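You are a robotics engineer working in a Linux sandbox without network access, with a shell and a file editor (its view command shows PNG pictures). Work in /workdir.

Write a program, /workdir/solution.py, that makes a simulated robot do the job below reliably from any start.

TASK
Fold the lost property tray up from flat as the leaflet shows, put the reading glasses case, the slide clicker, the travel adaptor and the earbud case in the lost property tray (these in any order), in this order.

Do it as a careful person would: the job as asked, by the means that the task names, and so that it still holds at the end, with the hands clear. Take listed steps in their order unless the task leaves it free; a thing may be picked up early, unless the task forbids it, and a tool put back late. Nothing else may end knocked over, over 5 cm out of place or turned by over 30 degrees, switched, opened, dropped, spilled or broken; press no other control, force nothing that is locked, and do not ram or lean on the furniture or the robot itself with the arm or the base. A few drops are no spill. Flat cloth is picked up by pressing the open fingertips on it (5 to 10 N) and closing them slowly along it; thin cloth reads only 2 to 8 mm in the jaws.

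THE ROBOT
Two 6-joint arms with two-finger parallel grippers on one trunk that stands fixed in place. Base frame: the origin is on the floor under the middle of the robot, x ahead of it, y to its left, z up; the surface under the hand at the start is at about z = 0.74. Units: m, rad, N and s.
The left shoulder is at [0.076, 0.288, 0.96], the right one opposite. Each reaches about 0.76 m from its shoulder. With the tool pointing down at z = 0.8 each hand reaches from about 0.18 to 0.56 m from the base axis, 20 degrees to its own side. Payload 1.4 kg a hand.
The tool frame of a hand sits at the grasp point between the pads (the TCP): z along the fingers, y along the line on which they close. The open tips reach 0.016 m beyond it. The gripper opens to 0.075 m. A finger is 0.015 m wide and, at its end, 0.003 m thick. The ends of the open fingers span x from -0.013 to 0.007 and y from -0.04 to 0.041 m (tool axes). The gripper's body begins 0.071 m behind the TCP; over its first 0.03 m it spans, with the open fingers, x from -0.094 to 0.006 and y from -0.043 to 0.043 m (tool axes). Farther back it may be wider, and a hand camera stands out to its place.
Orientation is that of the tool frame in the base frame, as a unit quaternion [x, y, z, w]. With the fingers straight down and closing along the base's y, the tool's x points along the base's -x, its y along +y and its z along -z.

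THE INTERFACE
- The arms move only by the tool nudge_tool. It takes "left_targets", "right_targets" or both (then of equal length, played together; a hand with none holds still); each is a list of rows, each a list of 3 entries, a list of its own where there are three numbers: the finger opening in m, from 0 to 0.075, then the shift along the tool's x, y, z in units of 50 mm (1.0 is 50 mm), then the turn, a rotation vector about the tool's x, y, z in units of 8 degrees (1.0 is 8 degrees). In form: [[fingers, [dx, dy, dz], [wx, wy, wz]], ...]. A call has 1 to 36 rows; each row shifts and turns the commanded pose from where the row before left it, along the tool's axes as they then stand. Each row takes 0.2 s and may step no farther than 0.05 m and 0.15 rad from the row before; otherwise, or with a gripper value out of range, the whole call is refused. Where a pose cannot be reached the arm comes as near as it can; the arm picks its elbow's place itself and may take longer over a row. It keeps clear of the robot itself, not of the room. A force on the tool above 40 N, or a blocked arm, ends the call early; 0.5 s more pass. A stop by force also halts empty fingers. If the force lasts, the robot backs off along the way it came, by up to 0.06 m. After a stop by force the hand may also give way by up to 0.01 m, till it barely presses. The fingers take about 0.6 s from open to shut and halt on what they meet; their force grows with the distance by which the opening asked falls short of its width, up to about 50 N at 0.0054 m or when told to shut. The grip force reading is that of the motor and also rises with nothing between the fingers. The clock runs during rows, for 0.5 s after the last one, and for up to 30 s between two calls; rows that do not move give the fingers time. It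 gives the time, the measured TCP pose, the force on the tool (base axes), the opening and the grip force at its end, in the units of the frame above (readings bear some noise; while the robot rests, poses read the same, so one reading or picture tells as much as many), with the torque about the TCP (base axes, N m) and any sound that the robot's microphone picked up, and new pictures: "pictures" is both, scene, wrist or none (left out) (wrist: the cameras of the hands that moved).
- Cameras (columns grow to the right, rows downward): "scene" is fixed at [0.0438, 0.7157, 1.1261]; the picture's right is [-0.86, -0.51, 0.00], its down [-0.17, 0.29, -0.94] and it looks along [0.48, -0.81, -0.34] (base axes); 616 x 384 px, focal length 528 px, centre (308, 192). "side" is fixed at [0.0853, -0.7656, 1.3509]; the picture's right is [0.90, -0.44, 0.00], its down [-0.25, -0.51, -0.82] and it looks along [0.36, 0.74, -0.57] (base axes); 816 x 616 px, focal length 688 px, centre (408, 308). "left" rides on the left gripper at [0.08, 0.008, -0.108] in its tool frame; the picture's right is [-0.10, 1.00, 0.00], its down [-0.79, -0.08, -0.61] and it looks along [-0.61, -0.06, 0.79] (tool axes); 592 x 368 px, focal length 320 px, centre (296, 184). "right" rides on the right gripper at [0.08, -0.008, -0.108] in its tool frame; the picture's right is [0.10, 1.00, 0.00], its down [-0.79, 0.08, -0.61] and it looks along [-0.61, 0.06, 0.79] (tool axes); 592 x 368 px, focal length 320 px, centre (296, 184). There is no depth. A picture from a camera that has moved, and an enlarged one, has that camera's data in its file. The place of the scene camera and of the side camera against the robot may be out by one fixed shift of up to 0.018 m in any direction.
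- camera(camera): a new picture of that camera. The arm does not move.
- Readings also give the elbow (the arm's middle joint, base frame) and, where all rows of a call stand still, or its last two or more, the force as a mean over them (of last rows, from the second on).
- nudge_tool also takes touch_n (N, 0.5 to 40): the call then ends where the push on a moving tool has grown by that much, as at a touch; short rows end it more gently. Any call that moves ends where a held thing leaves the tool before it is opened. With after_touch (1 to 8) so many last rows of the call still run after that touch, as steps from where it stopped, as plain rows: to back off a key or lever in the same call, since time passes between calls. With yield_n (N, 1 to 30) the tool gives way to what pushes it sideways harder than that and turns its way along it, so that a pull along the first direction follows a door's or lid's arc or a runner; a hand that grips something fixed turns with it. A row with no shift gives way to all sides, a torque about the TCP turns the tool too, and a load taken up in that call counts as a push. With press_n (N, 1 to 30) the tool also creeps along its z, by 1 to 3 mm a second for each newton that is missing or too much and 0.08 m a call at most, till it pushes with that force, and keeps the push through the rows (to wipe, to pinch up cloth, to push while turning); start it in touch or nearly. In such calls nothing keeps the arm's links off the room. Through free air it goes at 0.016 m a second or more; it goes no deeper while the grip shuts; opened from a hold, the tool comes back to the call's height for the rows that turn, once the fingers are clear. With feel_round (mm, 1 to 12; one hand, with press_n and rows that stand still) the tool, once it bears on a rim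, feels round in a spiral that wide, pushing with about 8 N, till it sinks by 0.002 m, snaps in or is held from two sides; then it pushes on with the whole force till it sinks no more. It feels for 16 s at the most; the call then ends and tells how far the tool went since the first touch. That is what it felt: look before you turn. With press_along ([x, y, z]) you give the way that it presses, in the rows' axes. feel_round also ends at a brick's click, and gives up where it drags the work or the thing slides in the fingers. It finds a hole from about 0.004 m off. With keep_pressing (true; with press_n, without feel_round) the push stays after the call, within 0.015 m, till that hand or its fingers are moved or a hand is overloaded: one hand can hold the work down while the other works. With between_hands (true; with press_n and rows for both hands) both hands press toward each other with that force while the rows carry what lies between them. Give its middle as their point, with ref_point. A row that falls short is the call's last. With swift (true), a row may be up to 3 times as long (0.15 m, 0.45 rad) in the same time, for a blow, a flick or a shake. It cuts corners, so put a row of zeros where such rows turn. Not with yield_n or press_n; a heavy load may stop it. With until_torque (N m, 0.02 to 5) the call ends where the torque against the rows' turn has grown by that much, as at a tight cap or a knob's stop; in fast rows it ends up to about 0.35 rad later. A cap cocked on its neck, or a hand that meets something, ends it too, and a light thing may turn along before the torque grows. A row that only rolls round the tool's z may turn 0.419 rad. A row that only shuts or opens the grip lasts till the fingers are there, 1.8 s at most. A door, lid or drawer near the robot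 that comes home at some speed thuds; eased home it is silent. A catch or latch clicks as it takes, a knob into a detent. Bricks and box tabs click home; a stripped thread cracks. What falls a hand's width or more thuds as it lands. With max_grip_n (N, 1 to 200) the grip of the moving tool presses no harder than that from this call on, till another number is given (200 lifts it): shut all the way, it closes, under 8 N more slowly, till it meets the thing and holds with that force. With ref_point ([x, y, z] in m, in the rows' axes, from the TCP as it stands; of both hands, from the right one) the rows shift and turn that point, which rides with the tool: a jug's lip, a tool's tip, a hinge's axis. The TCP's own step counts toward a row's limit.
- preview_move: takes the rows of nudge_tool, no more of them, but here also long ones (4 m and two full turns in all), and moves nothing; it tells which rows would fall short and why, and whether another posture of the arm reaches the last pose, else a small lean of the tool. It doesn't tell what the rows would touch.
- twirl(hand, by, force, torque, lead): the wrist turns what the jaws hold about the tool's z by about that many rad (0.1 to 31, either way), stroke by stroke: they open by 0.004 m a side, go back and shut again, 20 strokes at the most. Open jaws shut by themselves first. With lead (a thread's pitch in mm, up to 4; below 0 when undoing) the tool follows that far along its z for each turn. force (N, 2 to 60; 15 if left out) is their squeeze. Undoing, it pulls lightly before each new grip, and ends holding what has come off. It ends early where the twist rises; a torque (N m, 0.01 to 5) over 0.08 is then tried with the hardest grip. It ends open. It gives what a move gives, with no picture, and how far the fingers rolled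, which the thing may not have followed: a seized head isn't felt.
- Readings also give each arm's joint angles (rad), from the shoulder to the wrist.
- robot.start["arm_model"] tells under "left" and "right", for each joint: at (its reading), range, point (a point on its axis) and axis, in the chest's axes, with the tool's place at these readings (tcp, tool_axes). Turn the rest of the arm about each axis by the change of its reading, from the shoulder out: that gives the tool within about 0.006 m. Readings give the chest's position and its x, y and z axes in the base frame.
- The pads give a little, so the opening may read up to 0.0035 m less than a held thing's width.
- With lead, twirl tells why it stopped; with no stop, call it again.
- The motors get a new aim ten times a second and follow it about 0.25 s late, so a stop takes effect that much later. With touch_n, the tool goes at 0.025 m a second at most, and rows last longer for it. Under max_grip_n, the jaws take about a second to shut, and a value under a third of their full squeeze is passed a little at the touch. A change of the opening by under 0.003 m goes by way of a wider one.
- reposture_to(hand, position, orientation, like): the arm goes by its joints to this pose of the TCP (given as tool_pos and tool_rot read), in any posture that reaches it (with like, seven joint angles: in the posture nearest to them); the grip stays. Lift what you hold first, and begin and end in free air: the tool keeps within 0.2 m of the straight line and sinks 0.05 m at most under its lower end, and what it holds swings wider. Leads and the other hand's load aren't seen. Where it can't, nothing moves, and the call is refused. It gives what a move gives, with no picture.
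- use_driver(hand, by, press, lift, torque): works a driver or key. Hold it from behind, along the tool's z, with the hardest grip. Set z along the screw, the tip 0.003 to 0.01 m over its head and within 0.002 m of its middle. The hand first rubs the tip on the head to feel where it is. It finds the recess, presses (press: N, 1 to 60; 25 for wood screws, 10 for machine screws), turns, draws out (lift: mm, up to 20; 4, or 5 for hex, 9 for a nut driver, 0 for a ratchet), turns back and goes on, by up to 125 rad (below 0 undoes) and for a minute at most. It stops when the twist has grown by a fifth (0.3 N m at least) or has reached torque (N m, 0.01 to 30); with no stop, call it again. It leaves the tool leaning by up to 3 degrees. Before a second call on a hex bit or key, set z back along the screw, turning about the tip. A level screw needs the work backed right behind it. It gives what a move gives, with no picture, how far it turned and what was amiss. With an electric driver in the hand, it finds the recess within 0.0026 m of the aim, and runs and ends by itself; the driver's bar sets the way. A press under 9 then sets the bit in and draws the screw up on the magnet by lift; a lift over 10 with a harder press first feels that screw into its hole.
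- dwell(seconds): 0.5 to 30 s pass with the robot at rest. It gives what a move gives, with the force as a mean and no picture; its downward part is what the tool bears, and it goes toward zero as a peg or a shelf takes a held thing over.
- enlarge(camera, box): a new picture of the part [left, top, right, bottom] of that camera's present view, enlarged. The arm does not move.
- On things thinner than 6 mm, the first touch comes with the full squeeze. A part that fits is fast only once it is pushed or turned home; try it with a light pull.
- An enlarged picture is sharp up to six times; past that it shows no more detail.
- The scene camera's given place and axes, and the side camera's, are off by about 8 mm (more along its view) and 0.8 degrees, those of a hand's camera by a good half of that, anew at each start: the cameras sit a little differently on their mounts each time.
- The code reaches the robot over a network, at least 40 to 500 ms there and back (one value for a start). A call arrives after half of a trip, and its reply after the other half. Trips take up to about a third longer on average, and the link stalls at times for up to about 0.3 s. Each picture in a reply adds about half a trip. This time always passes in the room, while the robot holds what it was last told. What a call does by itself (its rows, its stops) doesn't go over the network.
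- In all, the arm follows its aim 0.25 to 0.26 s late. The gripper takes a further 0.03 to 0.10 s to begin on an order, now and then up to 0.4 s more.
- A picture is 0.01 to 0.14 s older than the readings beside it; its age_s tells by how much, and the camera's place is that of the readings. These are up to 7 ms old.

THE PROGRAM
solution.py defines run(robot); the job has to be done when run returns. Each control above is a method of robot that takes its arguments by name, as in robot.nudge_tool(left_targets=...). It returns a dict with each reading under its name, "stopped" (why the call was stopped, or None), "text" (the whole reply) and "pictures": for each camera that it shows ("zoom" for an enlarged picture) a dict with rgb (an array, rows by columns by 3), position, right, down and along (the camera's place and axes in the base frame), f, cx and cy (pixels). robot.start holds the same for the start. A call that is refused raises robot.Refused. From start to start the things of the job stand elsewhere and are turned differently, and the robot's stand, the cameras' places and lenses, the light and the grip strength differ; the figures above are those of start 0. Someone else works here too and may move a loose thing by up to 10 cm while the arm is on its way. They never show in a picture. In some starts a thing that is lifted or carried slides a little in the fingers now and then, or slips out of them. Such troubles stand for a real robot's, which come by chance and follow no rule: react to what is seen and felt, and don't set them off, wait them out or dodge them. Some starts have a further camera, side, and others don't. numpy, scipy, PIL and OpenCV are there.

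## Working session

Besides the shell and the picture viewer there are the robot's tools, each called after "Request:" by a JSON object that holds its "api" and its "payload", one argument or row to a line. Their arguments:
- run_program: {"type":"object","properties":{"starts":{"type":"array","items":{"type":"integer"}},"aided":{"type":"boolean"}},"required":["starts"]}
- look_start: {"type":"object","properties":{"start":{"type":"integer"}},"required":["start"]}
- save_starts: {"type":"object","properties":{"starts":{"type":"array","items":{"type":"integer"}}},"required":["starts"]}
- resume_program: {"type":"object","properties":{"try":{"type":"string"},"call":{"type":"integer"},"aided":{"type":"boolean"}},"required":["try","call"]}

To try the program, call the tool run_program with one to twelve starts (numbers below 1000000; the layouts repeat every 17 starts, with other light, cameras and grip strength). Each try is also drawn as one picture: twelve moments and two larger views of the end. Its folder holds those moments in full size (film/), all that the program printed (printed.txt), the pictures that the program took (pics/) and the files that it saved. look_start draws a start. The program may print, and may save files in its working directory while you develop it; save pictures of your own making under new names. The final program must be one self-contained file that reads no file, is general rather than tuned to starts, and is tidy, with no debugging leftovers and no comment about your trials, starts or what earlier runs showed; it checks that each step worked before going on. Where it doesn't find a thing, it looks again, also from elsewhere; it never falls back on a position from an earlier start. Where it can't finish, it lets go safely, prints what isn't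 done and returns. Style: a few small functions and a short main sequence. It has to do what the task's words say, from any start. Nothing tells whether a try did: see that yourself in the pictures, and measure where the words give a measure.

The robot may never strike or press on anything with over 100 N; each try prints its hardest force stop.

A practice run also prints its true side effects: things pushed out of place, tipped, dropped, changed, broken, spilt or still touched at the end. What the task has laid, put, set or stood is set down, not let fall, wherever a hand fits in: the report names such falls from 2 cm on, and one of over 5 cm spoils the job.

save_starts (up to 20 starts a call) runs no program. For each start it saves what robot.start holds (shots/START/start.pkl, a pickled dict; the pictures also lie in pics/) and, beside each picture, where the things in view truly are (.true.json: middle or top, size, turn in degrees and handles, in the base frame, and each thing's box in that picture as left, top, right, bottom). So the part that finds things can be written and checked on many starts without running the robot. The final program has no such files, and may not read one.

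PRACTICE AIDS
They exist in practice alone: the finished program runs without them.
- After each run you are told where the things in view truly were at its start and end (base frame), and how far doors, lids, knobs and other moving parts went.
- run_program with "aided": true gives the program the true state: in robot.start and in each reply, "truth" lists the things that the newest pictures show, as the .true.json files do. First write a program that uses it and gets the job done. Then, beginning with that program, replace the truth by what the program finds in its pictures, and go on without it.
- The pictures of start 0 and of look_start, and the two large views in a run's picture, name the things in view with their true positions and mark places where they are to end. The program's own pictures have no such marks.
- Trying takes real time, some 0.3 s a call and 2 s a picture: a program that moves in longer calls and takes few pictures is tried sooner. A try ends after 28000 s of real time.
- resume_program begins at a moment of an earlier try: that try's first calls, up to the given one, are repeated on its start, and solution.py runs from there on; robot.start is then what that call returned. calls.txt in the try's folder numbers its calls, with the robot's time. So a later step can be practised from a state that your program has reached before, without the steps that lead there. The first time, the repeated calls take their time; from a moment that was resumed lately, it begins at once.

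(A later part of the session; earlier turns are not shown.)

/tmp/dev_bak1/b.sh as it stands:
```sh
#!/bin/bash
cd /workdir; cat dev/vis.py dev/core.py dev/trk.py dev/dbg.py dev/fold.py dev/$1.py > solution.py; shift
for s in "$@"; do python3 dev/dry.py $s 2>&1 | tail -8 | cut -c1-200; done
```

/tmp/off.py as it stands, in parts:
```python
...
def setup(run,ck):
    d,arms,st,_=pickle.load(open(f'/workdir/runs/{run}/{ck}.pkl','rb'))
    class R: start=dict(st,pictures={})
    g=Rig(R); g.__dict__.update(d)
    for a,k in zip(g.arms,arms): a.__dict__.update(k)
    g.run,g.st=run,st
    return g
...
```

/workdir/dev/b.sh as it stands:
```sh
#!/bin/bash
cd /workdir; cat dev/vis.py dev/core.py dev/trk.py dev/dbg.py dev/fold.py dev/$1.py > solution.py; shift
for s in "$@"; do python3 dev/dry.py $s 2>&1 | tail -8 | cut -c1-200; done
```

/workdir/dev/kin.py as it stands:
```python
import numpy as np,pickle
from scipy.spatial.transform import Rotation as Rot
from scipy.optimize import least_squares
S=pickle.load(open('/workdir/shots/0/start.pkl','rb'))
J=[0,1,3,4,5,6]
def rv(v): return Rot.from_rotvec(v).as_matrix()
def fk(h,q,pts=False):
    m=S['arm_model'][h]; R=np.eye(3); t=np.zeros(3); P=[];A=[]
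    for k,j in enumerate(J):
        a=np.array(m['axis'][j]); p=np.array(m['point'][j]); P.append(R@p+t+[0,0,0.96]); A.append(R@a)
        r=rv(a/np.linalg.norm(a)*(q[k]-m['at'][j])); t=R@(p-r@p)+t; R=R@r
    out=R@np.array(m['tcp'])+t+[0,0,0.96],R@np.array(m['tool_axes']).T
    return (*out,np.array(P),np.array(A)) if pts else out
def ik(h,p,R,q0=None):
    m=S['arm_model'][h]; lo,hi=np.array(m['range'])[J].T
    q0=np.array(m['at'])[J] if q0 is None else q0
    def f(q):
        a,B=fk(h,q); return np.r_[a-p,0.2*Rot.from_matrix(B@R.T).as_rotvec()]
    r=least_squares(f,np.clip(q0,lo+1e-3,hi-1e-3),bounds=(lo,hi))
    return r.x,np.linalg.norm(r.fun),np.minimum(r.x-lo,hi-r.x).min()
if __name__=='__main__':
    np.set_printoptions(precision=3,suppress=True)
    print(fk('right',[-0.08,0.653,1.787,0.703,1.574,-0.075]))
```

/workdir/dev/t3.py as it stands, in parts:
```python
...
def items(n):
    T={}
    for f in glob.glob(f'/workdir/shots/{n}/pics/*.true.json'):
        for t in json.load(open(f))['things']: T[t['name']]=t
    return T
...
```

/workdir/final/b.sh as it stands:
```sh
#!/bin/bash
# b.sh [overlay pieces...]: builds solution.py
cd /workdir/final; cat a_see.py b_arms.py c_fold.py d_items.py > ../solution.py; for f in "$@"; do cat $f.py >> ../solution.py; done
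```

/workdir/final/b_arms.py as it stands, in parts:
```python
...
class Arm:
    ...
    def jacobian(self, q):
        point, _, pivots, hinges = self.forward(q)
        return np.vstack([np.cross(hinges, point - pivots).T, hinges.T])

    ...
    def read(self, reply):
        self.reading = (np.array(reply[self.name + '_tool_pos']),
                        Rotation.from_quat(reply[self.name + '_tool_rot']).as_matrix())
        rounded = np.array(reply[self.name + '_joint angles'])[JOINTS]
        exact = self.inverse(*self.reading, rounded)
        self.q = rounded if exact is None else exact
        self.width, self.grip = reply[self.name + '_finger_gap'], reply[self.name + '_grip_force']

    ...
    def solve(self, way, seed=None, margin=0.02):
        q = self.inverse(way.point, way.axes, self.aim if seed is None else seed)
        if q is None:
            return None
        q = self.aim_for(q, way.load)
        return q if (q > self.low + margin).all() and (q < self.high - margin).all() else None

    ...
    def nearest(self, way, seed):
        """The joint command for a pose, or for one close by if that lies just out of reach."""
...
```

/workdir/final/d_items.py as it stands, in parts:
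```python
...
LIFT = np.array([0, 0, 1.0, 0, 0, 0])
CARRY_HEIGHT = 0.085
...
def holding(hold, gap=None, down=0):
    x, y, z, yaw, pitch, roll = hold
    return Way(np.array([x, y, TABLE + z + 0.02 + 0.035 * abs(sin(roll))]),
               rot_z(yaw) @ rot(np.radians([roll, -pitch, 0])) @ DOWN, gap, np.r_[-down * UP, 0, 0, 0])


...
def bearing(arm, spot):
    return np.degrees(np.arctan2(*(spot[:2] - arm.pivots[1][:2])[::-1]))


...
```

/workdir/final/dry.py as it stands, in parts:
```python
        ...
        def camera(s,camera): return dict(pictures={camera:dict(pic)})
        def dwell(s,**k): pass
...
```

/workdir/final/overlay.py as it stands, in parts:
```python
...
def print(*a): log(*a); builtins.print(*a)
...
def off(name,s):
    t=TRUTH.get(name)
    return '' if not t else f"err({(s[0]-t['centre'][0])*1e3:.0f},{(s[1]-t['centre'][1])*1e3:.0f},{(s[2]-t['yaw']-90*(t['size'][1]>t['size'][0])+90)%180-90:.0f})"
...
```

View /workdir/runs/109_start73/film.png

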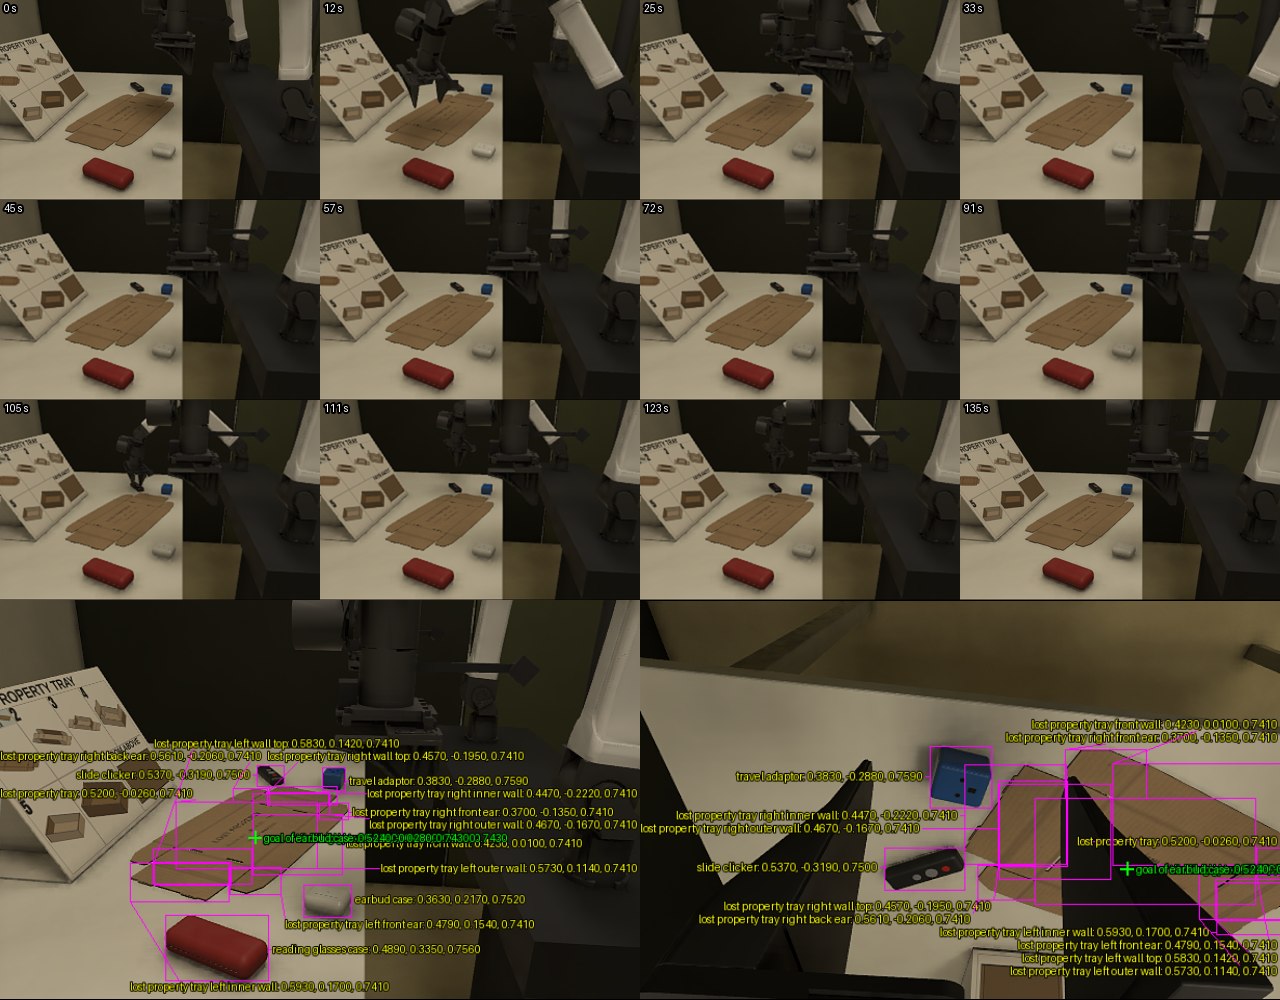

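```bash
cd /workdir/final; sed -n 335,460p a_see.py; sed -n 1,125p b_arms.py; cat x_blk.py
```

```text
        mask = np.zeros((121, 121), np.uint8)
        for outline in flat:
            cv2.fillPoly(mask, [((outline @ rot_z(turn).T)[:, 1::-1] / cell + 60).round().astype(np.int32)], 1)
        scores = cv2.filter2D(votes, -1, 2 * np.float32(mask) - grow(mask, 13), borderType=cv2.BORDER_CONSTANT)
        _, score, _, (j, i) = cv2.minMaxLoc(scores[:int(0.63 / cell)])
        found.append((score, *grid[i, j, :2], turn))
    return np.array(max(found)[1:], float)


def fit_tray(pics, pose, folds, free, reaches):
    """Mismatch, pose and creases of the tray in hand pictures, the last of which fixes the frame."""
    loose = [c for c in CREASES if c not in free
             and (folds.get(c, 0) > 5 or c[0] == 'ear' and folds.get(('wall', c[1]), 0) > 55)]
    creases = [*free, *loose]

    def folds_of(x):
        return {**folds, **dict(zip(creases, x[3:]))}

    def model(x):
        cams = []
        for pic, slack in zip(pics, x[3 + len(creases):].reshape(-1, 6)):
            turn, (place, axes) = rot(slack[3:]), pic['cam']
            cams.append((pic['pivot'] + slack[:3] + turn @ (place - pic['pivot']), turn @ axes))
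        return tray_shape(x[:3], folds_of(x)), cams

    sigma = np.r_[0.015, 0.015, 4, [12] * len(free), [4] * len(loose),
                  [0.006, 0.006, 0.005, 0.02, 0.02, 0.02] * (len(pics) - 1), 0.0003, 0.0003, 0.004, 0.02, 0.02, 0.004]
    x = fit(pics, model, np.r_[pose, [folds.get(c, 0) for c in creases], np.zeros(6 * len(pics))], sigma, reaches)[0]
    shape, cams = model(x)
    return mismatch(pics, cams, shape), x[:3], folds_of(x)


# ---------------------------------------------------------------- seeing the things and the table

def marks(pic):
    """Per pixel: in sight, pale like the table, textured, and coloured like each of the things."""
    if 'marks' not in pic:
        red, green, value = tints(pic['rgb'])
        cast, seen = pic['arm'].tint - CARD_TINT, ~pic['arm'].blind
        red, green = red - cast[0], green - cast[1]
        pale = seen & (np.abs(red) < 0.08) & (np.abs(green) < 0.13)
        level = np.percentile(value[pale], 75) if pale.any() else 150
        pale &= value > 0.5 * level
        plain, light = ~grow(~pale, 9), cv2.GaussianBlur(lightness(pic['rgb']), (0, 0), 1.2)
        ridges = np.abs(light - cv2.GaussianBlur(light, (0, 0), 3))
        pic['marks'] = {
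            'seen': seen, 'pale': pale, 'plain': plain, 'light': light, 'bare': pale | seen & classify(pic).card,
            'busy': plain * np.clip(ridges / 0.012 - 0.5, 0, 1),
            'earbud case': pale,
            'travel adaptor': seen & (red < -0.1) & (red + green < -0.38),
            'reading glasses case': seen & (red > 0.3) & (red - green > 0.25) & (green < 0.3),
            'slide clicker': seen & (value < 0.55 * level) & (np.abs(red) < 0.12) & (np.abs(green + 0.04) < 0.2)}
    return pic['marks']


def marks_on(pic, grid, *keys):
    return table_view(pic, pic['cam'], [marks(pic)[key] for key in keys], grid)


def likeness(pic, name, grid, cell, turns, on_card):
    """For each turn, how well the thing's outline fits at each point of the grid.

    The earbud case is as pale as the table, so there it is told by its edges and not by its colour.
    """
    length, width, _ = ITEMS[name].size
    seen, colour, bare, plain, busy, light = marks_on(pic, grid, 'seen', name, 'bare', 'plain', 'busy', 'light')
    n = int((length / 2 + 0.035) / cell)
    x, y = (np.indices((2 * n + 1, 2 * n + 1)) - n) * cell
    slope_x, slope_y = np.gradient(light, cell * 1000) * plain

    def band(distance, low, high):
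        return np.clip((distance - low) / cell + 0.5, 0, 1) * np.clip((high - distance) / cell + 0.5, 0, 1)

    def mean(image, mask):
        return cv2.filter2D(np.float32(image), -1, np.float32(mask / mask.sum()), borderType=cv2.BORDER_CONSTANT)

    for turn in turns:
        u, v = x * cos(turn) + y * sin(turn), y * cos(turn) - x * sin(turn)
        du, dv = np.abs(u) - length / 2 + 0.008, np.abs(v) - width / 2 + 0.008
        out = np.hypot(np.maximum(du, 0), np.maximum(dv, 0)) + np.minimum(np.maximum(du, dv), 0) - 0.008
        if name == 'earbud case' and not on_card:
            ends = np.clip((np.abs(slope_x * cos(turn) + slope_y * sin(turn))
                            - np.abs(slope_y * cos(turn) - slope_x * sin(turn))) / 0.02, -1, 1)
            edges = [mean(edge, band(s * p - a / 2, -0.003, 0.003) * band(q, 0.006 - b / 2, b / 2 - 0.006))
                     for edge, p, q, a, b in ((ends, u, v, length, width), (-ends, v, u, width, length))
                     for s in (1, -1)]
            yield (0.8 * (np.mean(edges, axis=0) + np.min(edges, axis=0))
                   - 1.5 * mean(busy, band(out, 0.015, 0.035)) - mean(seen - colour, band(out, -1, 0.004)))
        else:
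            yield (mean(1.5 * colour - 0.5 * seen, band(out, -1, 0)) - mean(colour, band(out, 0.002, 0.016))
                   - (0.2 if on_card else 0.7) * mean(seen - bare, band(out, 0.01, 0.03))
                   - 0.25 * mean(1 - seen, band(out, 0, 0.02)))


def candidates(pics, name, middle, half, cell=0.003, step=10, on_card=False, count=1):
    """The likeliest (score, pose) of a thing within `half` of `middle`, the best first."""
    length, _, height = ITEMS[name].size
    pad, turns = int(0.1 / cell), range(-90, 90, step)
    shape = tuple((2 * np.array(half) / cell).astype(int) + 2 * pad)
    level = 0.9 if name == 'earbud case' and not on_card else 0.55
    grid = table_grid(np.subtract(middle, half) - pad * cell, shape, cell, level * height)
    scores = np.array([list(likeness(pic, name, grid, cell, turns, on_card)) for pic in pics])
    views = sum(cv2.blur(marks_on(pic, grid, 'seen')[0], (int(length / cell),) * 2) for pic in pics)
    scores = ((scores.max(0) + scores.sum(0) / np.maximum(views, 1)) / 2)[:, pad:-pad, pad:-pad]
    grid, found = grid[pad:-pad, pad:-pad, :2], []
    for _ in range(count):
        k, i, j = np.unravel_index(scores.argmax(), scores.shape)
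        found.append((scores[k, i, j], np.r_[grid[i, j], turns[k]]))
        scores[:, np.linalg.norm(grid - grid[i, j], axis=2) < 0.1] = -9
    return found


def table_bounds(pics):
    """The x of the table's near edge and the y of its right and left edges."""
    grid = table_grid((0.15, -0.8), (130, 400), 0.004)
    seen, bare = np.sum([marks_on(pic, grid, 'seen', 'bare') for pic in pics], axis=0)
    x, y = grid[:, 0, 0], grid[0, :, 1]
    votes = (2 * bare - seen) / np.maximum(seen, 1)
    near = np.cumsum(votes[:, np.abs(np.abs(y) - 0.38) < 0.12].sum(1)).argmin()
    across = np.cumsum(votes[near:].sum(0))
    return x[near], y[across.argmin()], y[across.argmax()]


# ---------------------------------------------------------------- the arms

JOINTS = [0, 1, 3, 4, 5, 6]
STIFFNESS = np.array([76, 76, 76, 10.5, 10.5, 11])       # of the motors, N m per rad
SAG = np.radians([0, 0.1, 0.05, 0.75, 1.0, 0])           # unseen bend per N m of the arm's weight
FLEX = np.radians([0.1, 0.1, 0.05, 0.75, 1.0, 0.5])      # unseen bend per N m of outside load
NO_LOAD = np.zeros(6)
WIGGLE = np.array([0.02, 0.02, -0.02, 0.03, 0.03, 0.03])

# A true tool pose, the finger opening (None keeps it) and the force and torque to exert there.
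Way = namedtuple('Way', 'point axes gap load', defaults=(None, NO_LOAD))


def tool_axes(yaw=0, lean_x=0, lean_y=0):
    """Fingers down with the camera looking along yaw, then leant so that they point along x and y."""
    return rot(np.radians([lean_y, -lean_x, 0])) @ rot_z(yaw) @ DOWN


class Arm:
    """Kinematics of one soft arm: what it is told, what it reads and where its tool truly is."""

    def __init__(self, name, start):
        model, chest = start['arm_model'][name], np.array(start['chest position'])
        self.name, self.side = name, 1 if name == 'left' else -1
        self.rest = np.array(model['at'])[JOINTS]
        self.low, self.high = np.array(model['range'])[JOINTS].T
        self.pivots = np.array(model['point'])[JOINTS] + chest
        self.hinges = [axis / norm(axis) for axis in np.array(model['axis'])[JOINTS]]
        self.tool = np.array(model['tcp']) + chest, Rotation.from_matrix(np.array(model['tool_axes']).T).as_matrix()
        self.errors = np.zeros(12)                       # joint offsets, then the camera's shift and turn
        self.tint = self.blind = None
        self.read(start)
        self.gap, self.unsure = min(OPEN, self.width), False
        self.resync()

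    def forward(self, q):
        """Tool point and axes, and each joint's point and axis."""
        turn, shift, pivots, hinges = np.eye(3), np.zeros(3), [], []
        for pivot, hinge, angle in zip(self.pivots, self.hinges, q - self.rest):
            pivots.append(turn @ pivot + shift)
            hinges.append(turn @ hinge)
            joint = rot(hinge * angle)
            turn, shift = turn @ joint, shift + turn @ (pivot - joint @ pivot)
        return turn @ self.tool[0] + shift, turn @ self.tool[1], np.array(pivots), np.array(hinges)

    def jacobian(self, q):
        point, _, pivots, hinges = self.forward(q)
        return np.vstack([np.cross(hinges, point - pivots).T, hinges.T])

    def offset(self, point, axes, q, weight):
        """The step from the tool at q to a pose, and its Jacobian, with turns weighted."""
        here, turned, pivots, hinges = self.forward(q)
        return (np.r_[point - here, weight * rotvec(axes @ turned.T)],
                np.vstack([np.cross(hinges, here - pivots).T, weight * hinges.T]))

    def inverse(self, point, axes, q):
        for _ in range(30):
            miss, jac = self.offset(point, axes, q, 0.2)
            if norm(miss) < 1e-5:
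                return q
            step = np.linalg.solve(jac.T @ jac + 1e-5 * np.eye(6), jac.T @ miss)
            q = q + step * min(1, 0.4 / np.abs(step).max())
        return None

    def sag(self, q):
        point, axes, pivots, hinges = self.forward(q)
        torque = np.zeros(6)
        for middle, mass, n in (((pivots[1] + pivots[2]) / 2, 1.4, 2), ((pivots[2] + pivots[3]) / 2, 1.0, 3),
                                (pivots[4], 0.8, 4), (point + axes @ [-0.044, 0, -0.11], 0.9, 6)):
            torque[:n] += (hinges[:n] * np.cross(middle - pivots[:n], -9.8 * mass * UP)).sum(1)
        return SAG * torque

    def read(self, reply):
        self.reading = (np.array(reply[self.name + '_tool_pos']),
                        Rotation.from_quat(reply[self.name + '_tool_rot']).as_matrix())
        rounded = np.array(reply[self.name + '_joint angles'])[JOINTS]
        exact = self.inverse(*self.reading, rounded)
        self.q = rounded if exact is None else exact
        self.width, self.grip = reply[self.name + '_finger_gap'], reply[self.name + '_grip_force']

    def resync(self):
        """After a stop the command starts afresh from the reading."""
        self.command, self.aim, self.trim, self.load = self.reading, self.q, np.zeros(6), NO_LOAD
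        self.goal = self.true()

    def true(self):
        bend = FLEX * STIFFNESS * (self.aim + self.trim - self.q) * self.load.any()
        return self.forward(self.q + self.sag(self.q) + self.errors[:6] - bend)[:2]

    def aim_for(self, q, load):
        """The joint command that brings the arm truly to q while it exerts the load."""
        return q - self.errors[:6] - self.sag(q) + (1 / STIFFNESS + FLEX) * (self.jacobian(q).T @ load)

    def solve(self, way, seed=None, margin=0.02):
        q = self.inverse(way.point, way.axes, self.aim if seed is None else seed)
        if q is None:
            return None
        q = self.aim_for(q, way.load)
        return q if (q > self.low + margin).all() and (q < self.high - margin).all() else None

    def reaches(self, way, margin=0.08):
        return self.solve(way, self.rest, margin) is not None

    def nearest(self, way, seed):
        """The joint command for a pose, or for one close by if that lies just out of reach."""
        q = self.solve(way, seed)
        if q is not None:
            return q
        low, high = self.low + 0.06, self.high - 0.06
        q = np.clip(seed + self.errors[:6] + self.sag(seed), low, high)
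        for _ in range(40):
            miss, jac = self.offset(way.point, way.axes, q, 0.06)
            pull = jac.T @ miss
            jac[:, (q <= low) & (pull < 0) | (q >= high) & (pull > 0)] = 0
            q = np.clip(q + np.linalg.solve(jac.T @ jac + 3e-4 * np.eye(6), jac.T @ miss), low, high)
        if norm(miss) > 0.025:
            raise Failed(f'the {self.name} hand cannot reach {np.round(way.point, 2)}')
        return np.clip(self.aim_for(q, way.load), self.low + 0.02, self.high - 0.02)

    def line(self, ways, step, turn):
        """Joint commands along straight lines through the ways, and the last of the ways."""
        last, q, path = Way(*self.goal, self.gap, self.load), self.aim, []
        for way in ways:
            way = way._replace(gap=last.gap if way.gap is None else way.gap)
            shift, spin, load = way.point - last.point, rotvec(way.axes @ last.axes.T), way.load - last.load

def lag(g): return [(a.name[0],((a.reading[0]-a.command[0])*1e3).round(),np.degrees(rotvec(a.reading[1]@a.command[1].T)).round(1)) for a in g.arms]
def run(robot):
    g=resume(robot,'/workdir/runs/105_start65/clear_way.pkl')
    for a in g.arms: a.resync(); a.unsure=True
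    for a in g.arms: g.rise(a,0.08); print('wiggle',(a.forward(a.aim+WIGGLE)[0]-a.forward(a.aim)[0])*1e3)
    g.home(); print(lag(g))
    for k in range(3):
        for p in ((0.4,0.2,0.85),(0.3,0.45,0.9),(0.45,0.3,0.82)):
            g.swing_all({a:Way(np.array(p)*[1,a.side,1],DOWN,OPEN) for a in g.arms},hold=2); print(lag(g))
        c=[a.command for a in g.arms]
        for a in g.arms: a.unsure=True
        g.recover(*g.arms); print('change',[(((a.command[0]-b[0])*1e3).round(1),np.degrees(rotvec(a.command[1]@b[1].T)).round(2)) for a,b in zip(g.arms,c)])
```

```bash
cd /workdir/final; cat > x_txt.py <<'E'

def run(robot):
    t=robot.start['text']; print(t[:900])
    for k,v in robot.start.items():
        if k not in('text','pictures','arm_model','truth') and ('grip' in k or 'gap' in k or k in('stopped','heard')): print(k,v)
    for c in ('scene','left','right'): robot.camera(camera=c)
    r=robot.dwell(seconds=1); print({k:v for k,v in r.items() if 'grip' in k or 'gap' in k or k=='heard'})
E
./b.sh overlay x_txt; python3 - <<'E'
from PIL import Image
E
ls /workdir/runs/109_start78/pics | tail -12; ls /workdir/runs/109_start78/film
```

```text
321_left.json
321_left.png
392_right.json
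392_right.png
464_scene.json
464_scene.png
466_left.json
466_left.png
468_left.json
468_left.png
469_left.json
469_left.png
00_0s.png
01_37s.png
02_77s.png
03_112s.png
04_158s.png
05_226s.png
06_315s.png
07_435s.png
08_585s.png
09_685s.png
10_802s.png
11_875s.png
```

Request:
{"api": "resume_program", "payload": {
  "try": "109_start73",
  "call": 42
}}

```text
start 73: the program ran to its end; ended at 109 s after 4 calls; force stops 0; side effects: lost clicker was dropped, not set down; slide clicker was let fall 6 cm into its place; picture: runs/110_start73/film.png
truly, at the start (base frame, m): lost property tray middle [0.52, -0.026, 0.741], turned -111.0 degrees; reading glasses case middle [0.489, 0.335, 0.756], turned -113.0 degrees; lost property tray inside top [0.524, -0.028, 0.743], turned -111.0 degrees; slide clicker middle [0.529, -0.332, 0.75], turned 32.0 degrees; travel adaptor middle [0.383, -0.288, 0.759], turned -9.0 degrees; earbud case middle [0.363, 0.217, 0.752], turned -16.0 degrees; lost property tray right front ear middle [0.37, -0.135, 0.741], turned to 0.0 degrees (shut 90.0, open 0.0); lost property tray right inner wall middle [0.447, -0.222, 0.741], turned to 0.0 degrees (shut 90.0, open 0.0); lost property tray right wall top middle [0.457, -0.195, 0.741], turned to 0.0 degrees (shut 90.0, open 0.0); lost property tray right outer wall middle [0.467, -0.167, 0.741], turned to 0.0 degrees (shut 90.0, open 0.0); lost property tray front wall middle [0.423, 0.01, 0.741], turned to 0.0 degrees (shut 90.0, open 0.0); lost property tray left front ear middle [0.479, 0.154, 0.741], turned to 0.0 degrees (shut 90.0, open 0.0); lost property tray right back ear middle [0.561, -0.206, 0.741], turned to 0.0 degrees (shut 90.0, open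 0.0); lost property tray left outer wall middle [0.573, 0.114, 0.741], turned to 0.0 degrees (shut 90.0, open 0.0); lost property tray back wall middle [0.617, -0.062, 0.741], turned to 0.0 degrees (shut 90.0, open 0.0); lost property tray left wall top middle [0.583, 0.142, 0.741], turned to 0.0 degrees (shut 90.0, open 0.0)
truly, at the end (base frame, m): lost property tray middle [0.52, -0.026, 0.741], turned -111.0 degrees; reading glasses case middle [0.489, 0.335, 0.756], turned -113.0 degrees; lost property tray inside top [0.524, -0.028, 0.743], turned -111.0 degrees; slide clicker middle [0.537, -0.319, 0.75], turned 30.0 degrees; travel adaptor middle [0.383, -0.288, 0.759], turned -9.0 degrees; earbud case middle [0.363, 0.217, 0.752], turned -16.0 degrees; lost property tray right back ear middle [0.561, -0.206, 0.741], turned to 0.0 degrees (shut 90.0, open 0.0); lost property tray right inner wall middle [0.447, -0.222, 0.741], turned to 0.0 degrees (shut 90.0, open 0.0); lost property tray right wall top middle [0.457, -0.195, 0.741], turned to 0.0 degrees (shut 90.0, open 0.0); lost property tray right outer wall middle [0.467, -0.167, 0.741], turned to 0.0 degrees (shut 90.0, open 0.0); lost property tray right front ear middle [0.37, -0.135, 0.741], turned to 0.0 degrees (shut 90.0, open 0.0); lost property tray back wall middle [0.617, -0.062, 0.741], turned to 0.0 degrees (shut 90.0, open 0.0); lost property tray left front ear middle [0.479, 0.154, 0.741], turned to 0.0 degrees (shut 90.0, open 0.0); lost property tray front wall middle [0.423, 0.01, 0.741], turned to 0.0 degrees (shut 90.0, open 0.0); lost property tray left inner wall middle [0.593, 0.17, 0.741], turned to 0.0 degrees (shut 90.0, open 0.0); lost property tray left wall top middle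 [0.583, 0.142, 0.741], turned to 0.0 degrees (shut 90.0, open 0.0)
truly, parts that move: lost property tray right front ear turns from 90 (shut) to 0 (open) degrees: 0 at the start, 0 to 0 on the way, 0 at the end; lost property tray right inner wall turns from 90 (shut) to 0 (open) degrees: 0 at the start, 0 to 0 on the way, 0 at the end; lost property tray right wall top turns from 90 (shut) to 0 (open) degrees: 0 at the start, 0 to 0 on the way, 0 at the end; lost property tray right outer wall turns from 90 (shut) to 0 (open) degrees: 0 at the start, 0 to 0 on the way, 0 at the end; lost property tray front wall turns from 90 (shut) to 0 (open) degrees: 0 at the start, 0 to 0 on the way, 0 at the end; lost property tray left front ear turns from 90 (shut) to 0 (open) degrees: 0 at the start, 0 to 0 on the way, 0 at the end; lost property tray right back ear turns from 90 (shut) to 0 (open) degrees: 0 at the start, 0 to 0 on the way, 0 at the end; lost property tray left outer wall turns from 90 (shut) to 0 (open) degrees: 0 at the start, 0 to 0 on the way, 0 at the end
time_s: 106.5
left_tool_pos: [0.2565, 0.2997, 0.9594]
left_tool_rot: [-0.021, 0.999, -0.003, -0.036]
left_wrist_force: [1.0, -0.2, 0.6]
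left_wrist_torque: [0.0, 0.0, -0.04]
left_finger_gap: 0.0752
left_grip_force: 0.1
left_joint angles: [-0.01, -0.051, 0.0, 1.97, 1.293, 1.564, 0.031]
left_elbow: [0.0672, 0.3005, 1.2244]
right_tool_pos: [0.5274, -0.3322, 0.8375]
right_tool_rot: [0.479, 0.865, -0.073, 0.13]
right_wrist_force: [9.4, 0.5, -1.2]
right_wrist_torque: [-0.01, 0.04, -0.04]
right_finger_gap: 0.0294
right_grip_force: 0.1
right_joint angles: [-0.056, 0.791, 0.0, 1.274, 0.902, 1.817, 0.934]
right_elbow: [0.2681, -0.3107, 1.149]
right joints allow a turn about the tool's z of: [1.047, -3.142]
chest position: [0.0002, 0.0001, 0.96]
chest axes: [[1.0, 0.0, 0.0], [0.0, 1.0, 0.0], [0.0, 0.0, 1.0]]
stopped None
left_finger_gap 0.0752
left_grip_force 0.1
right_finger_gap 0.0294
right_grip_force 0.1
{'left_finger_gap': 0.0752, 'left_grip_force': 0.0, 'right_finger_gap': 0.0, 'right_grip_force': 23.4}
```

View /workdir/runs/109_start78/film.png

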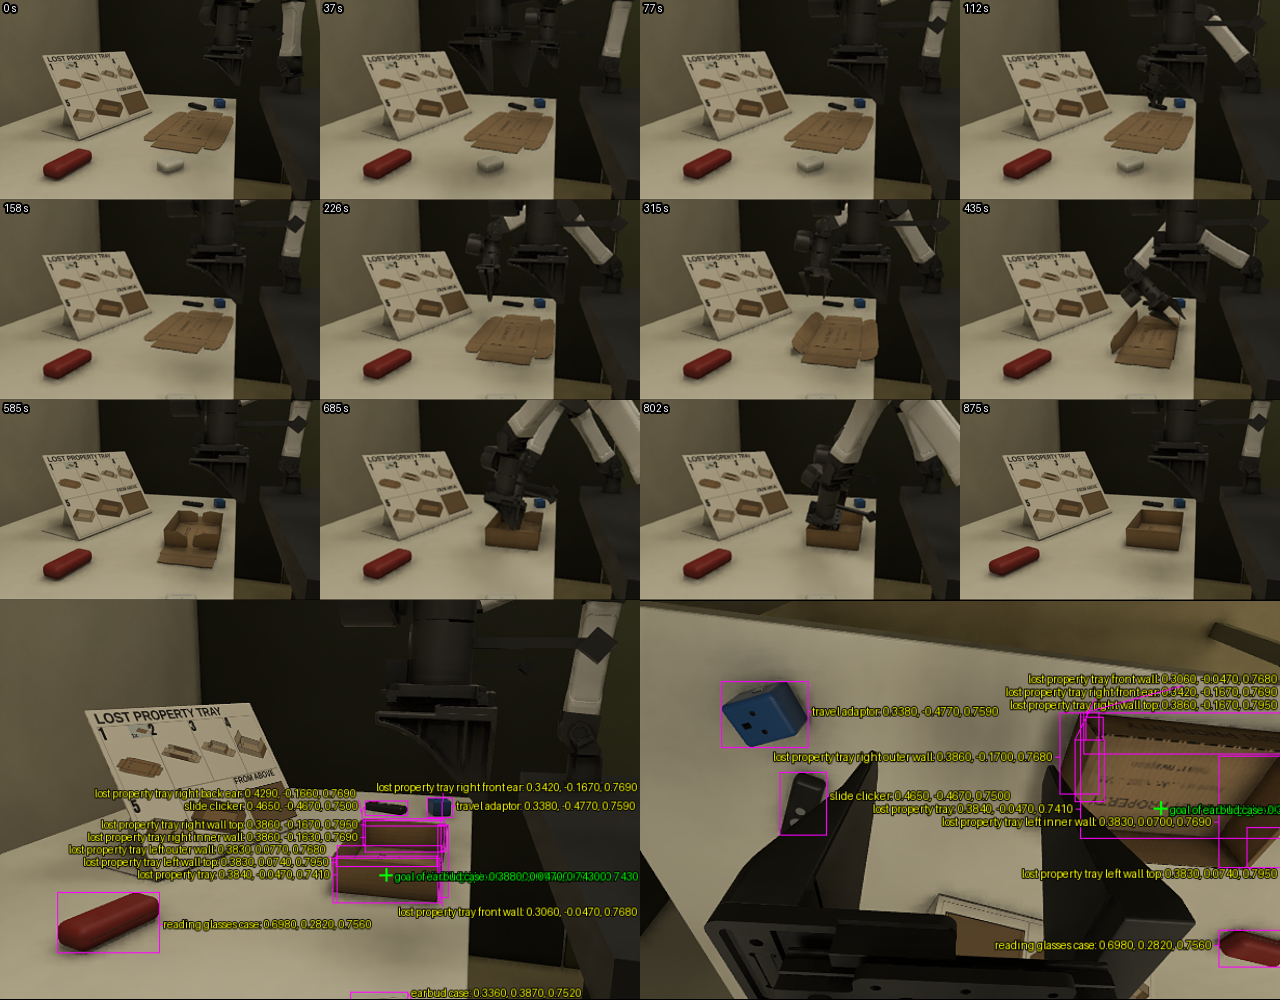

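```bash
cd /workdir/final; cat /tmp/off.py; cat dry.py; sed -n 424,436p ../runs/109_start78/calls.txt; grep -n "pick\|STOP\|down\|lower False" ../runs/109_start79/log.txt ../runs/109_start68/log.txt ../runs/109_start70/log.txt | cut -c12-190
```

```text
import pickle,glob,json
from PIL import Image
for f in('a_see','b_arms','c_fold','d_items'): exec(open(f'/workdir/final/{f}.py').read())
np.set_printoptions(precision=3,suppress=True,linewidth=200)
def setup(run,ck):
    d,arms,st,_=pickle.load(open(f'/workdir/runs/{run}/{ck}.pkl','rb'))
    class R: start=dict(st,pictures={})
    g=Rig(R); g.__dict__.update(d)
    for a,k in zip(g.arms,arms): a.__dict__.update(k)
    g.run,g.st=run,st
    return g
def load(g,f):
    name=f.split('_')[-1][:-4]; arm=g.arms[name=='right']; D=f'/workdir/runs/{g.run}/pics/'
    pic=json.load(open(D+f[:-3]+'json')); pic['rgb']=np.array(Image.open(D+f))[...,:3]
    p0,v0=camera_of(json.load(open(D+f'000_{name}.json'))); t0=np.array(g.st[name+'_tool_pos']); R0=Rotation.from_quat(g.st[name+'_tool_rot']).as_matrix()
    p,v=camera_of(pic); R=Rotation.from_matrix(v@v0.T@R0).as_matrix(); t=p-R@R0.T@(p0-t0); q=arm.inverse(t,R,arm.rest)
    pic.update(arm=arm,q=q+arm.sag(q),gap=.075,tool=(t,R)); (pic['pivot'],_),pic['cam']=hand_camera(pic,arm.errors)
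    return pic
"""kinematic dry run of the final program: python3 final/dry.py [steps] STARTS"""
import sys,json,glob,pickle,os,inspect,numpy as np
from scipy.spatial.transform import Rotation as Rot
src=''.join(open(f'/workdir/final/{f}.py').read() for f in('a_see','b_arms','c_fold','d_items'))
EDGE={5:.305,12:.32,15:.31,13:.28}
def dry(n,which):
    G={}; exec(compile(src,'solution','exec'),G); st=pickle.load(open(f'/workdir/shots/{n}/start.pkl','rb')); T={}
    for f in glob.glob(f'/workdir/shots/{n}/pics/*.true.json'):
        for t in json.load(open(f))['things']: T[t['name']]=t
    out=[]; pic=dict(st['pictures']['left']); w=lambda:'<'.join(f.function for f in inspect.stack()[2:] if f.filename=='solution' and f.function not in('go','go_all','swing','swing_all','line','play','follow','run'))[:30]
    class Fake:
        class Refused(Exception): pass
        start=st; n=0; dmin=(9,''); low=(9,'')
        def nudge_tool(s,**kw):
            s.n+=1; r=dict(st,stopped=None,pictures={k:dict(pic) for k in('left','right')}); A=[]
            for a in rig.arms:
                p,R,P,_=a.forward(a.aim); r[a.name+'_tool_pos']=p; r[a.name+'_tool_rot']=Rot.from_matrix(R).as_quat(); r[a.name+'_joint angles']=np.insert(a.aim,2,0); r[a.name+'_finger_gap']=max(a.gap,0.002)
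                A.append(np.vstack([p+np.array([[0,0,0],[-0.02,0,-0.07],[-0.07,0,-0.07],[-0.044,0,-0.11],[-0.044,0,-0.16],[0.08,0,-0.108]])@R.T,P[3],P[4]]))
            rad=np.array([0.01,0.045,0.045,0.035,0.04,0.02,0.05,0.05]); d=(np.linalg.norm(A[0][:,None]-A[1][None],axis=2)-rad[:,None]-rad).min()
            if d<s.dmin[0]: s.dmin=(round(float(d),3),w())
            return r
        def camera(s,camera): return dict(pictures={camera:dict(pic)})
        def dwell(s,**k): pass
    F=Fake(); rig=G['Rig'](F); t=T['lost property tray']; Arm=G['Arm']
    G['rough_pose']=lambda *a:np.r_[t['centre'][:2],t['yaw']%180-90]; G['calibrate']=lambda *a:True
    G['fit_tray']=lambda pics,pose,folds,free,r:(0.01,pose,{**folds,**{j:rig.folds.get(j,0)+(11 if rig.folds.get(j,0)<20 else 15) for j in free}})
    G['table_bounds']=lambda p:(EDGE.get(n,0.2),-0.55,0.55)
    def cand(pics,name,*a,**k): v=T[name]; return [(1,rig.spots.get(name,np.r_[v['centre'][:2],(v['yaw']+90*(v['size'][1]>v['size'][0])+90)%180-90]))]
    G["candidates"]=cand; G["holds_item"]=lambda a,n:a.gap==0; Arm.true=lambda s:s.goal
    def wrap(name,after):
        f=G[name]; G[name]=lambda *a,**k:after(f(*a,**k),*a)
    wrap('squeeze_end',lambda r,*a:True); wrap('seat_tabs',lambda r,*a:True); wrap('seize_wall',lambda r,*a:True)
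    wrap('set_down',lambda r,g,a,nm,h,p,*e:(out.append(f"{nm[:3]}({h[3]:.0f},{h[4]:.0f},{h[5]:.0f})"+('' if e else f'>{p[0]:.2f},{p[1]:.2f}')+('' if r else '!')),r)[1])
    wrap('safe_view',lambda r,a,*k:(out.append('NOVIEW '+w()) if abs(r.point[2]-0.96)<1e-9 else 0,r)[1])
    near=Arm.nearest
    def nr(s,way,seed):
        q=near(s,way,seed)
        if s.solve(way,seed) is None:
            k=q+s.sag(q)-(1/G['STIFFNESS']+G['FLEX'])*(s.jacobian(q).T@way.load); m=s.offset(way.point,way.axes,k,1)[0]
            if np.linalg.norm(m[:3])>0.004 or np.linalg.norm(m[3:])>0.1: out.append(f'NEAR {w()} {np.linalg.norm(m[:3])*1e3:.0f}mm {np.degrees(np.linalg.norm(m[3:])):.0f}d')
        return q
    Arm.nearest=nr
    try:
        for i in which:
            if i==5 and 2 not in which: rig.pose=G['work_pose'](rig,G['end_x'](rig))
            G['STEPS'][i][1](rig)
    except G['Failed'] as e: out.append(f'FAILED {e}')
    print(n,F.n,F.dmin,*list(dict.fromkeys(out))[:14])
import builtins
for n in sys.argv[2:]:
    dry(int(n),[int(c) for c in sys.argv[1]])
424 836.6 s nudge_tool
425 839.5 s nudge_tool
426 841.3 s nudge_tool
427 845.1 s nudge_tool
428 846.0 s nudge_tool
429 849.4 s nudge_tool
430 851.3 s nudge_tool
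431 852.5 s nudge_tool
432 857.2 s nudge_tool
433 858.7 s nudge_tool
434 859.7 s nudge_tool
435 863.0 s nudge_tool
436 864.5 s nudge_tool
_start79/log.txt:29:  STOP 326 the held thing left the tool; the commanded p  squeeze_end:1317<lock_end:1357<fold_end:1376<fold_ends:1386
_start79/log.txt:31:  STOP 339 the force on the tool passed its limit at 40   seat_tabs:1344<lock_end:1357<fold_end:1376<fold_ends:1386
_start79/log.txt:33:  STOP 349 the force on the tool passed its limit at 40   withdraw:1016<lock_end:1358<fold_end:1376<fold_ends:1386
_start79/log.txt:34:  STOP 394 the held thing left the tool; the commanded p  squeeze_end:1317<lock_end:1357<fold_end:1376<fold_ends:1386
_start79/log.txt:43:pick readin [ 0.388  0.407  0.    98.    10.     0.   ] w52 g25.8 call 432
_start79/log.txt:47:down readin True [0.353 0.065]
_start79/log.txt:51:pick slide  [   0.34    -0.393    0.    -106.      10.       0.   ] w34 g25.7 call 449
_start79/log.txt:55:down slide  True [ 0.435 -0.005]
_start79/log.txt:60:pick earbud [  0.221   0.315   0.     58.    -30.      0.   ] w46 g23.9 call 469
_start79/log.txt:64:down earbud True [0.345 0.385]
_start79/log.txt:69:pick earbud [ 0.353  0.389  0.    22.    10.     0.   ] w45 g25.0 call 486
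_start79/log.txt:73:down earbud True [0.412 0.093]
_start79/log.txt:77:pick travel [  0.25   -0.315   0.    -66.     10.      0.   ] w44 g25.3 call 503
_start79/log.txt:81:down travel True [ 0.372 -0.032]
_start68/log.txt:10:pick readin [  0.52    0.183   0.    -30.     20.      0.   ] w52 g24.4 call 42
_start68/log.txt:14:down readin True [0.385 0.405]
_start68/log.txt:34:  STOP 314 the held thing left the tool; the commanded p  squeeze_end:1317<lock_end:1357<fold_end:1376<fold_ends:1386
_start68/log.txt:37:  STOP 380 the held thing left the tool; the commanded p  roll_inner_wall:1309<lock_end:1357<fold_end:1376<fold_ends:1
_start68/log.txt:38:  STOP 382 the held thing left the tool; the commanded p  squeeze_end:1317<lock_end:1357<fold_end:1376<fold_ends:1386
_start68/log.txt:46:pick readin [ 0.384  0.406  0.    18.    10.     0.   ] w52 g24.4 call 428
_start68/log.txt:50:down readin True [ 0.372 -0.005]
_start68/log.txt:53:  lower False [ 1. -2. 10.]
_start68/log.txt:54:pick slide  None w75 g0.1 call 448
_start68/log.txt:58:pick slide  [ 0.686 -0.332  0.    42.    45.     0.   ] w33 g24.3 call 457
_start68/log.txt:62:down slide  True [ 0.515 -0.395]
_start68/log.txt:66:pick slide  [  0.513  -0.399   0.    -10.     20.      0.   ] w33 g23.7 call 474
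_start68/log.txt:70:down slide  True [ 0.447 -0.078]
_start68/log.txt:74:pick earbud [ 0.332  0.281  0.    -6.    10.     0.   ] w46 g23.7 call 493
_start68/log.txt:78:down earbud True [0.437 0.018]
_start68/log.txt:82:pick travel [ 0.381 -0.403  0.    42.    10.     0.   ] w44 g24.4 call 510
_start68/log.txt:86:down travel True [ 0.386 -0.1  ]
_start70/log.txt:10:pick earbud [  0.247   0.234   0.     50.    -10.      0.   ] w46 g24.3 call 41
_start70/log.txt:14:down earbud True [0.3   0.465]
_start70/log.txt:35:  STOP 309 the force on the tool passed its limit at 40   raise_end:1291<fold_end:1375<fold_ends:1386
_start70/log.txt:36:  STOP 327 the held thing left the tool; the commanded p  squeeze_end:1317<lock_end:1357<fold_end:1376<fold_ends:1386
_start70/log.txt:37:  STOP 330 the force on the tool passed its limit at 40   squeeze_end:1320<lock_end:1357<fold_end:1376<fold_ends:1386
_start70/log.txt:47:pick readin [ 0.391  0.402  0.    38.    10.     0.   ] w52 g25.0 call 432
_start70/log.txt:51:down readin True [0.372 0.056]
_start70/log.txt:55:pick slide  [ 0.544 -0.231  0.    34.    20.     0.   ] w34 g0.1 call 449
_start70/log.txt:56:  STOP 450 the held thing left the tool; the commanded p  carry:1516<set_down:1524<stow:1622<fill_tray:1647
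_start70/log.txt:57:down slide  False [ 0.445 -0.026]
_start70/log.txt:61:pick slide  [ 0.551 -0.25   0.     6.    20.     0.   ] w33 g25.2 call 465
_start70/log.txt:65:down slide  True [ 0.444 -0.026]
_start70/log.txt:69:pick earbud [ 0.3    0.471  0.    38.    10.     0.   ] w46 g25.1 call 484
_start70/log.txt:73:down earbud True [0.434 0.075]
_start70/log.txt:77:pick travel [ 0.423 -0.375  0.    34.    10.     0.   ] w43 g26.3 call 501
_start70/log.txt:81:down travel True [ 0.38  -0.047]
```

```bash
cd /workdir/final; cat > /tmp/c78.py <<'E'
exec(open('/tmp/off.py').read())
g=setup('109_start78','fold_ends'); a=g.arms[0]
print(a.low,a.high)
hold=np.array([0.669,0.291,0,78,30,-16]); place=np.array([0.505,0.405,0,bearing(a,np.array([.505,.405])),30,0])
q=a.rest
for w in np.linspace(hold,place,13):
    way=holding(w+CARRY_HEIGHT*LIFT); s=a.solve(way,q); q=a.nearest(way,q); print(w, s is not None, q, np.linalg.svd(a.jacobian(q))[1][-1].round(3))
E
python3 /tmp/c78.py; ./b.sh overlay x_txt
```

```text
[-2.583 -1.536  0.035 -1.536  0.035 -2.059] [3.019 2.059 3.054 1.536 3.107 2.059]
[  0.669   0.291   0.     78.     30.    -16.   ] False [0.071 1.331 0.241 1.21  2.048 1.369] 0.0
[  0.655   0.3     0.     72.785  30.    -14.667] True [0.049 1.151 0.596 1.038 2.012 1.265] 0.036
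[  0.642   0.31    0.     67.571  30.    -13.333] True [0.026 1.031 0.832 0.899 1.974 1.154] 0.059
[  0.628   0.32    0.     62.356  30.    -12.   ] True [0.002 0.947 0.993 0.803 1.936 1.044] 0.074
[  0.614   0.329   0.     57.141  30.    -10.667] True [-0.021  0.88   1.12   0.726  1.898  0.935] 0.086
[ 0.601  0.339  0.    51.927 30.    -9.333] True [-0.046  0.822  1.228  0.662  1.859  0.827] 0.096
[ 0.587  0.348  0.    46.712 30.    -8.   ] True [-0.07   0.77   1.324  0.607  1.822  0.719] 0.104
[ 0.573  0.358  0.    41.497 30.    -6.667] True [-0.095  0.723  1.41   0.559  1.784  0.612] 0.111
[ 0.56   0.367  0.    36.283 30.    -5.333] True [-0.121  0.679  1.489  0.516  1.747  0.504] 0.118
[ 0.546  0.377  0.    31.068 30.    -4.   ] True [-0.147  0.638  1.563  0.478  1.71   0.396] 0.124
[ 0.532  0.386  0.    25.853 30.    -2.667] True [-0.174  0.598  1.632  0.443  1.672  0.287] 0.129
[ 0.519  0.396  0.    20.639 30.    -1.333] True [-0.202  0.56   1.699  0.412  1.634  0.178] 0.134
[ 0.505  0.405  0.    15.424 30.     0.   ] True [-0.232  0.523  1.762  0.384  1.596  0.067] 0.139
```

Request:
{"api": "resume_program", "payload": {
  "try": "109_start78",
  "call": 427
}}

```text
start 78: the program ran to its end; ended at 848 s after 4 calls; force stops 1, the hardest at 40 N; side effects: lost glasses is still touched; picture: runs/111_start78/film.png
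truly, at the start (base frame, m): lost property tray middle [0.409, -0.129, 0.741], turned -96.0 degrees; reading glasses case middle [0.656, 0.287, 0.756], turned 169.0 degrees; lost property tray inside top [0.413, -0.13, 0.743], turned -96.0 degrees; slide clicker middle [0.437, -0.422, 0.75], turned -132.0 degrees; travel adaptor middle [0.338, -0.477, 0.759], turned -158.0 degrees; earbud case middle [0.414, 0.218, 0.752], turned -129.0 degrees; lost property tray left front ear middle [0.324, 0.035, 0.741], turned to 0.0 degrees (shut 90.0, open 0.0); lost property tray left outer wall middle [0.425, 0.02, 0.741], turned to 0.0 degrees (shut 90.0, open 0.0); lost property tray left wall top middle [0.428, 0.049, 0.741], turned to 0.0 degrees (shut 90.0, open 0.0); lost property tray front wall middle [0.307, -0.119, 0.741], turned to 0.0 degrees (shut 90.0, open 0.0); lost property tray left inner wall middle [0.431, 0.079, 0.741], turned to 0.0 degrees (shut 90.0, open 0.0); lost property tray left back ear middle [0.527, 0.014, 0.741], turned to 0.0 degrees (shut 90.0, open 0.0); lost property tray right inner wall middle [0.388, -0.338, 0.741], turned to 0.0 degrees (shut 90.0, open 0.0); lost property tray right front ear middle [0.292, -0.272, 0.741], turned to 0.0 degrees (shut 90.0, open 0.0); lost property tray right wall top middle [0.391, -0.308, 0.741], turned to 0.0 degrees (shut 90.0, open 0.0); lost property tray back wall middle [0.512, -0.14, 0.741], turned to 0.0 degrees (shut 90.0, open 0.0)
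truly, at the end (base frame, m): lost property tray middle [0.384, -0.047, 0.741], turned -89.0 degrees; reading glasses case middle [0.466, 0.401, 0.806], turned 110.0 degrees; lost property tray inside top [0.388, -0.047, 0.743], turned -89.0 degrees; slide clicker middle [0.465, -0.467, 0.75], turned -110.0 degrees; travel adaptor middle [0.338, -0.477, 0.759], turned -158.0 degrees; earbud case middle [0.336, 0.387, 0.752], turned -154.0 degrees; lost property tray right wall top middle [0.386, -0.167, 0.795], turned to 89.1 degrees (shut 90.0, open 0.0); lost property tray right front ear middle [0.342, -0.167, 0.769], turned to 89.6 degrees (shut 90.0, open 0.0); lost property tray right outer wall middle [0.386, -0.17, 0.768], turned to 89.4 degrees (shut 90.0, open 0.0); lost property tray right inner wall middle [0.386, -0.163, 0.769], turned to 90.1 degrees (shut 90.0, open 0.0); lost property tray right back ear middle [0.429, -0.166, 0.769], turned to 89.6 degrees (shut 90.0, open 0.0); lost property tray front wall middle [0.306, -0.047, 0.768], turned to 86.7 degrees (shut 90.0, open 0.0); lost property tray left back ear middle [0.427, 0.074, 0.769], turned to 89.6 degrees (shut 90.0, open 0.0); lost property tray left wall top middle [0.383, 0.074, 0.795], turned to 83.6 degrees (shut 90.0, open 0.0); lost property tray left outer wall middle [0.383, 0.077, 0.768], turned to 89.5 degrees (shut 90.0, open 0.0); lost property tray left inner wall middle [0.383, 0.07, 0.769], turned to 95.6 degrees (shut 90.0, open 0.0)
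truly, parts that move: lost property tray left front ear turns from 90 (shut) to 0 (open) degrees: 0 at the start, -4.3 to 152 on the way, 89.6 at the end; lost property tray left outer wall turns from 90 (shut) to 0 (open) degrees: 0 at the start, 0 to 90 on the way, 89.5 at the end; lost property tray left wall top turns from 90 (shut) to 0 (open) degrees: 0 at the start, -0.1 to 107.1 on the way, 83.6 at the end; lost property tray front wall turns from 90 (shut) to 0 (open) degrees: 0 at the start, 0 to 136.7 on the way, 86.7 at the end; lost property tray left inner wall turns from 90 (shut) to 0 (open) degrees: 0 at the start, -0.5 to 110.7 on the way, 95.6 at the end; lost property tray left back ear turns from 90 (shut) to 0 (open) degrees: 0 at the start, -21.7 to 151.4 on the way, 89.6 at the end; lost property tray right inner wall turns from 90 (shut) to 0 (open) degrees: 0 at the start, 0 to 109.4 on the way, 90.1 at the end; lost property tray right front ear turns from 90 (shut) to 0 (open) degrees: 0 at the start, -4.3 to 152.1 on the way, 89.6 at the end
time_s: 845.1
left_tool_pos: [0.4731, 0.3989, 0.8158]
left_tool_rot: [-0.15, 0.969, 0.033, 0.194]
left_wrist_force: [-5.0, -0.9, -1.7]
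left_wrist_torque: [0.0, -0.01, -0.02]
left_finger_gap: 0.0547
left_grip_force: 24.3
left_joint angles: [-0.229, 0.546, 0.0, 1.812, 0.389, 1.606, 0.072]
left_elbow: [0.2133, 0.3386, 1.1865]
right_tool_pos: [0.263, -0.3025, 0.9584]
right_tool_rot: [-0.03, 0.999, -0.008, -0.018]
right_wrist_force: [0.1, -0.4, 0.5]
right_wrist_torque: [0.03, 0.0, 0.0]
right_finger_gap: 0.075
right_grip_force: 0.1
right_joint angles: [0.01, -0.058, 0.0, 1.976, 1.26, 1.587, -0.049]
right_elbow: [0.0639, -0.2992, 1.2265]
left joints allow a turn about the tool's z of: [2.094, -1.92]
chest position: [0.0002, 0.0002, 0.96]
chest axes: [[1.0, 0.0, 0.0], [0.0, 1.0, 0.0], [0.0, 0.0, 1.0]]
stops so far: 2, the hardest at 40 N
stopped in row 13 (left hand): the arm was blocked; the co
stopped stopped in row 13 (left hand): the arm was blocked; the commanded pose is now the measured one
left_finger_gap 0.0547
left_grip_force 24.3
right_finger_gap 0.075
right_grip_force 0.1
{'left_finger_gap': 0.0547, 'left_grip_force': 24.4, 'right_finger_gap': 0.075, 'right_grip_force': 0.1}
```

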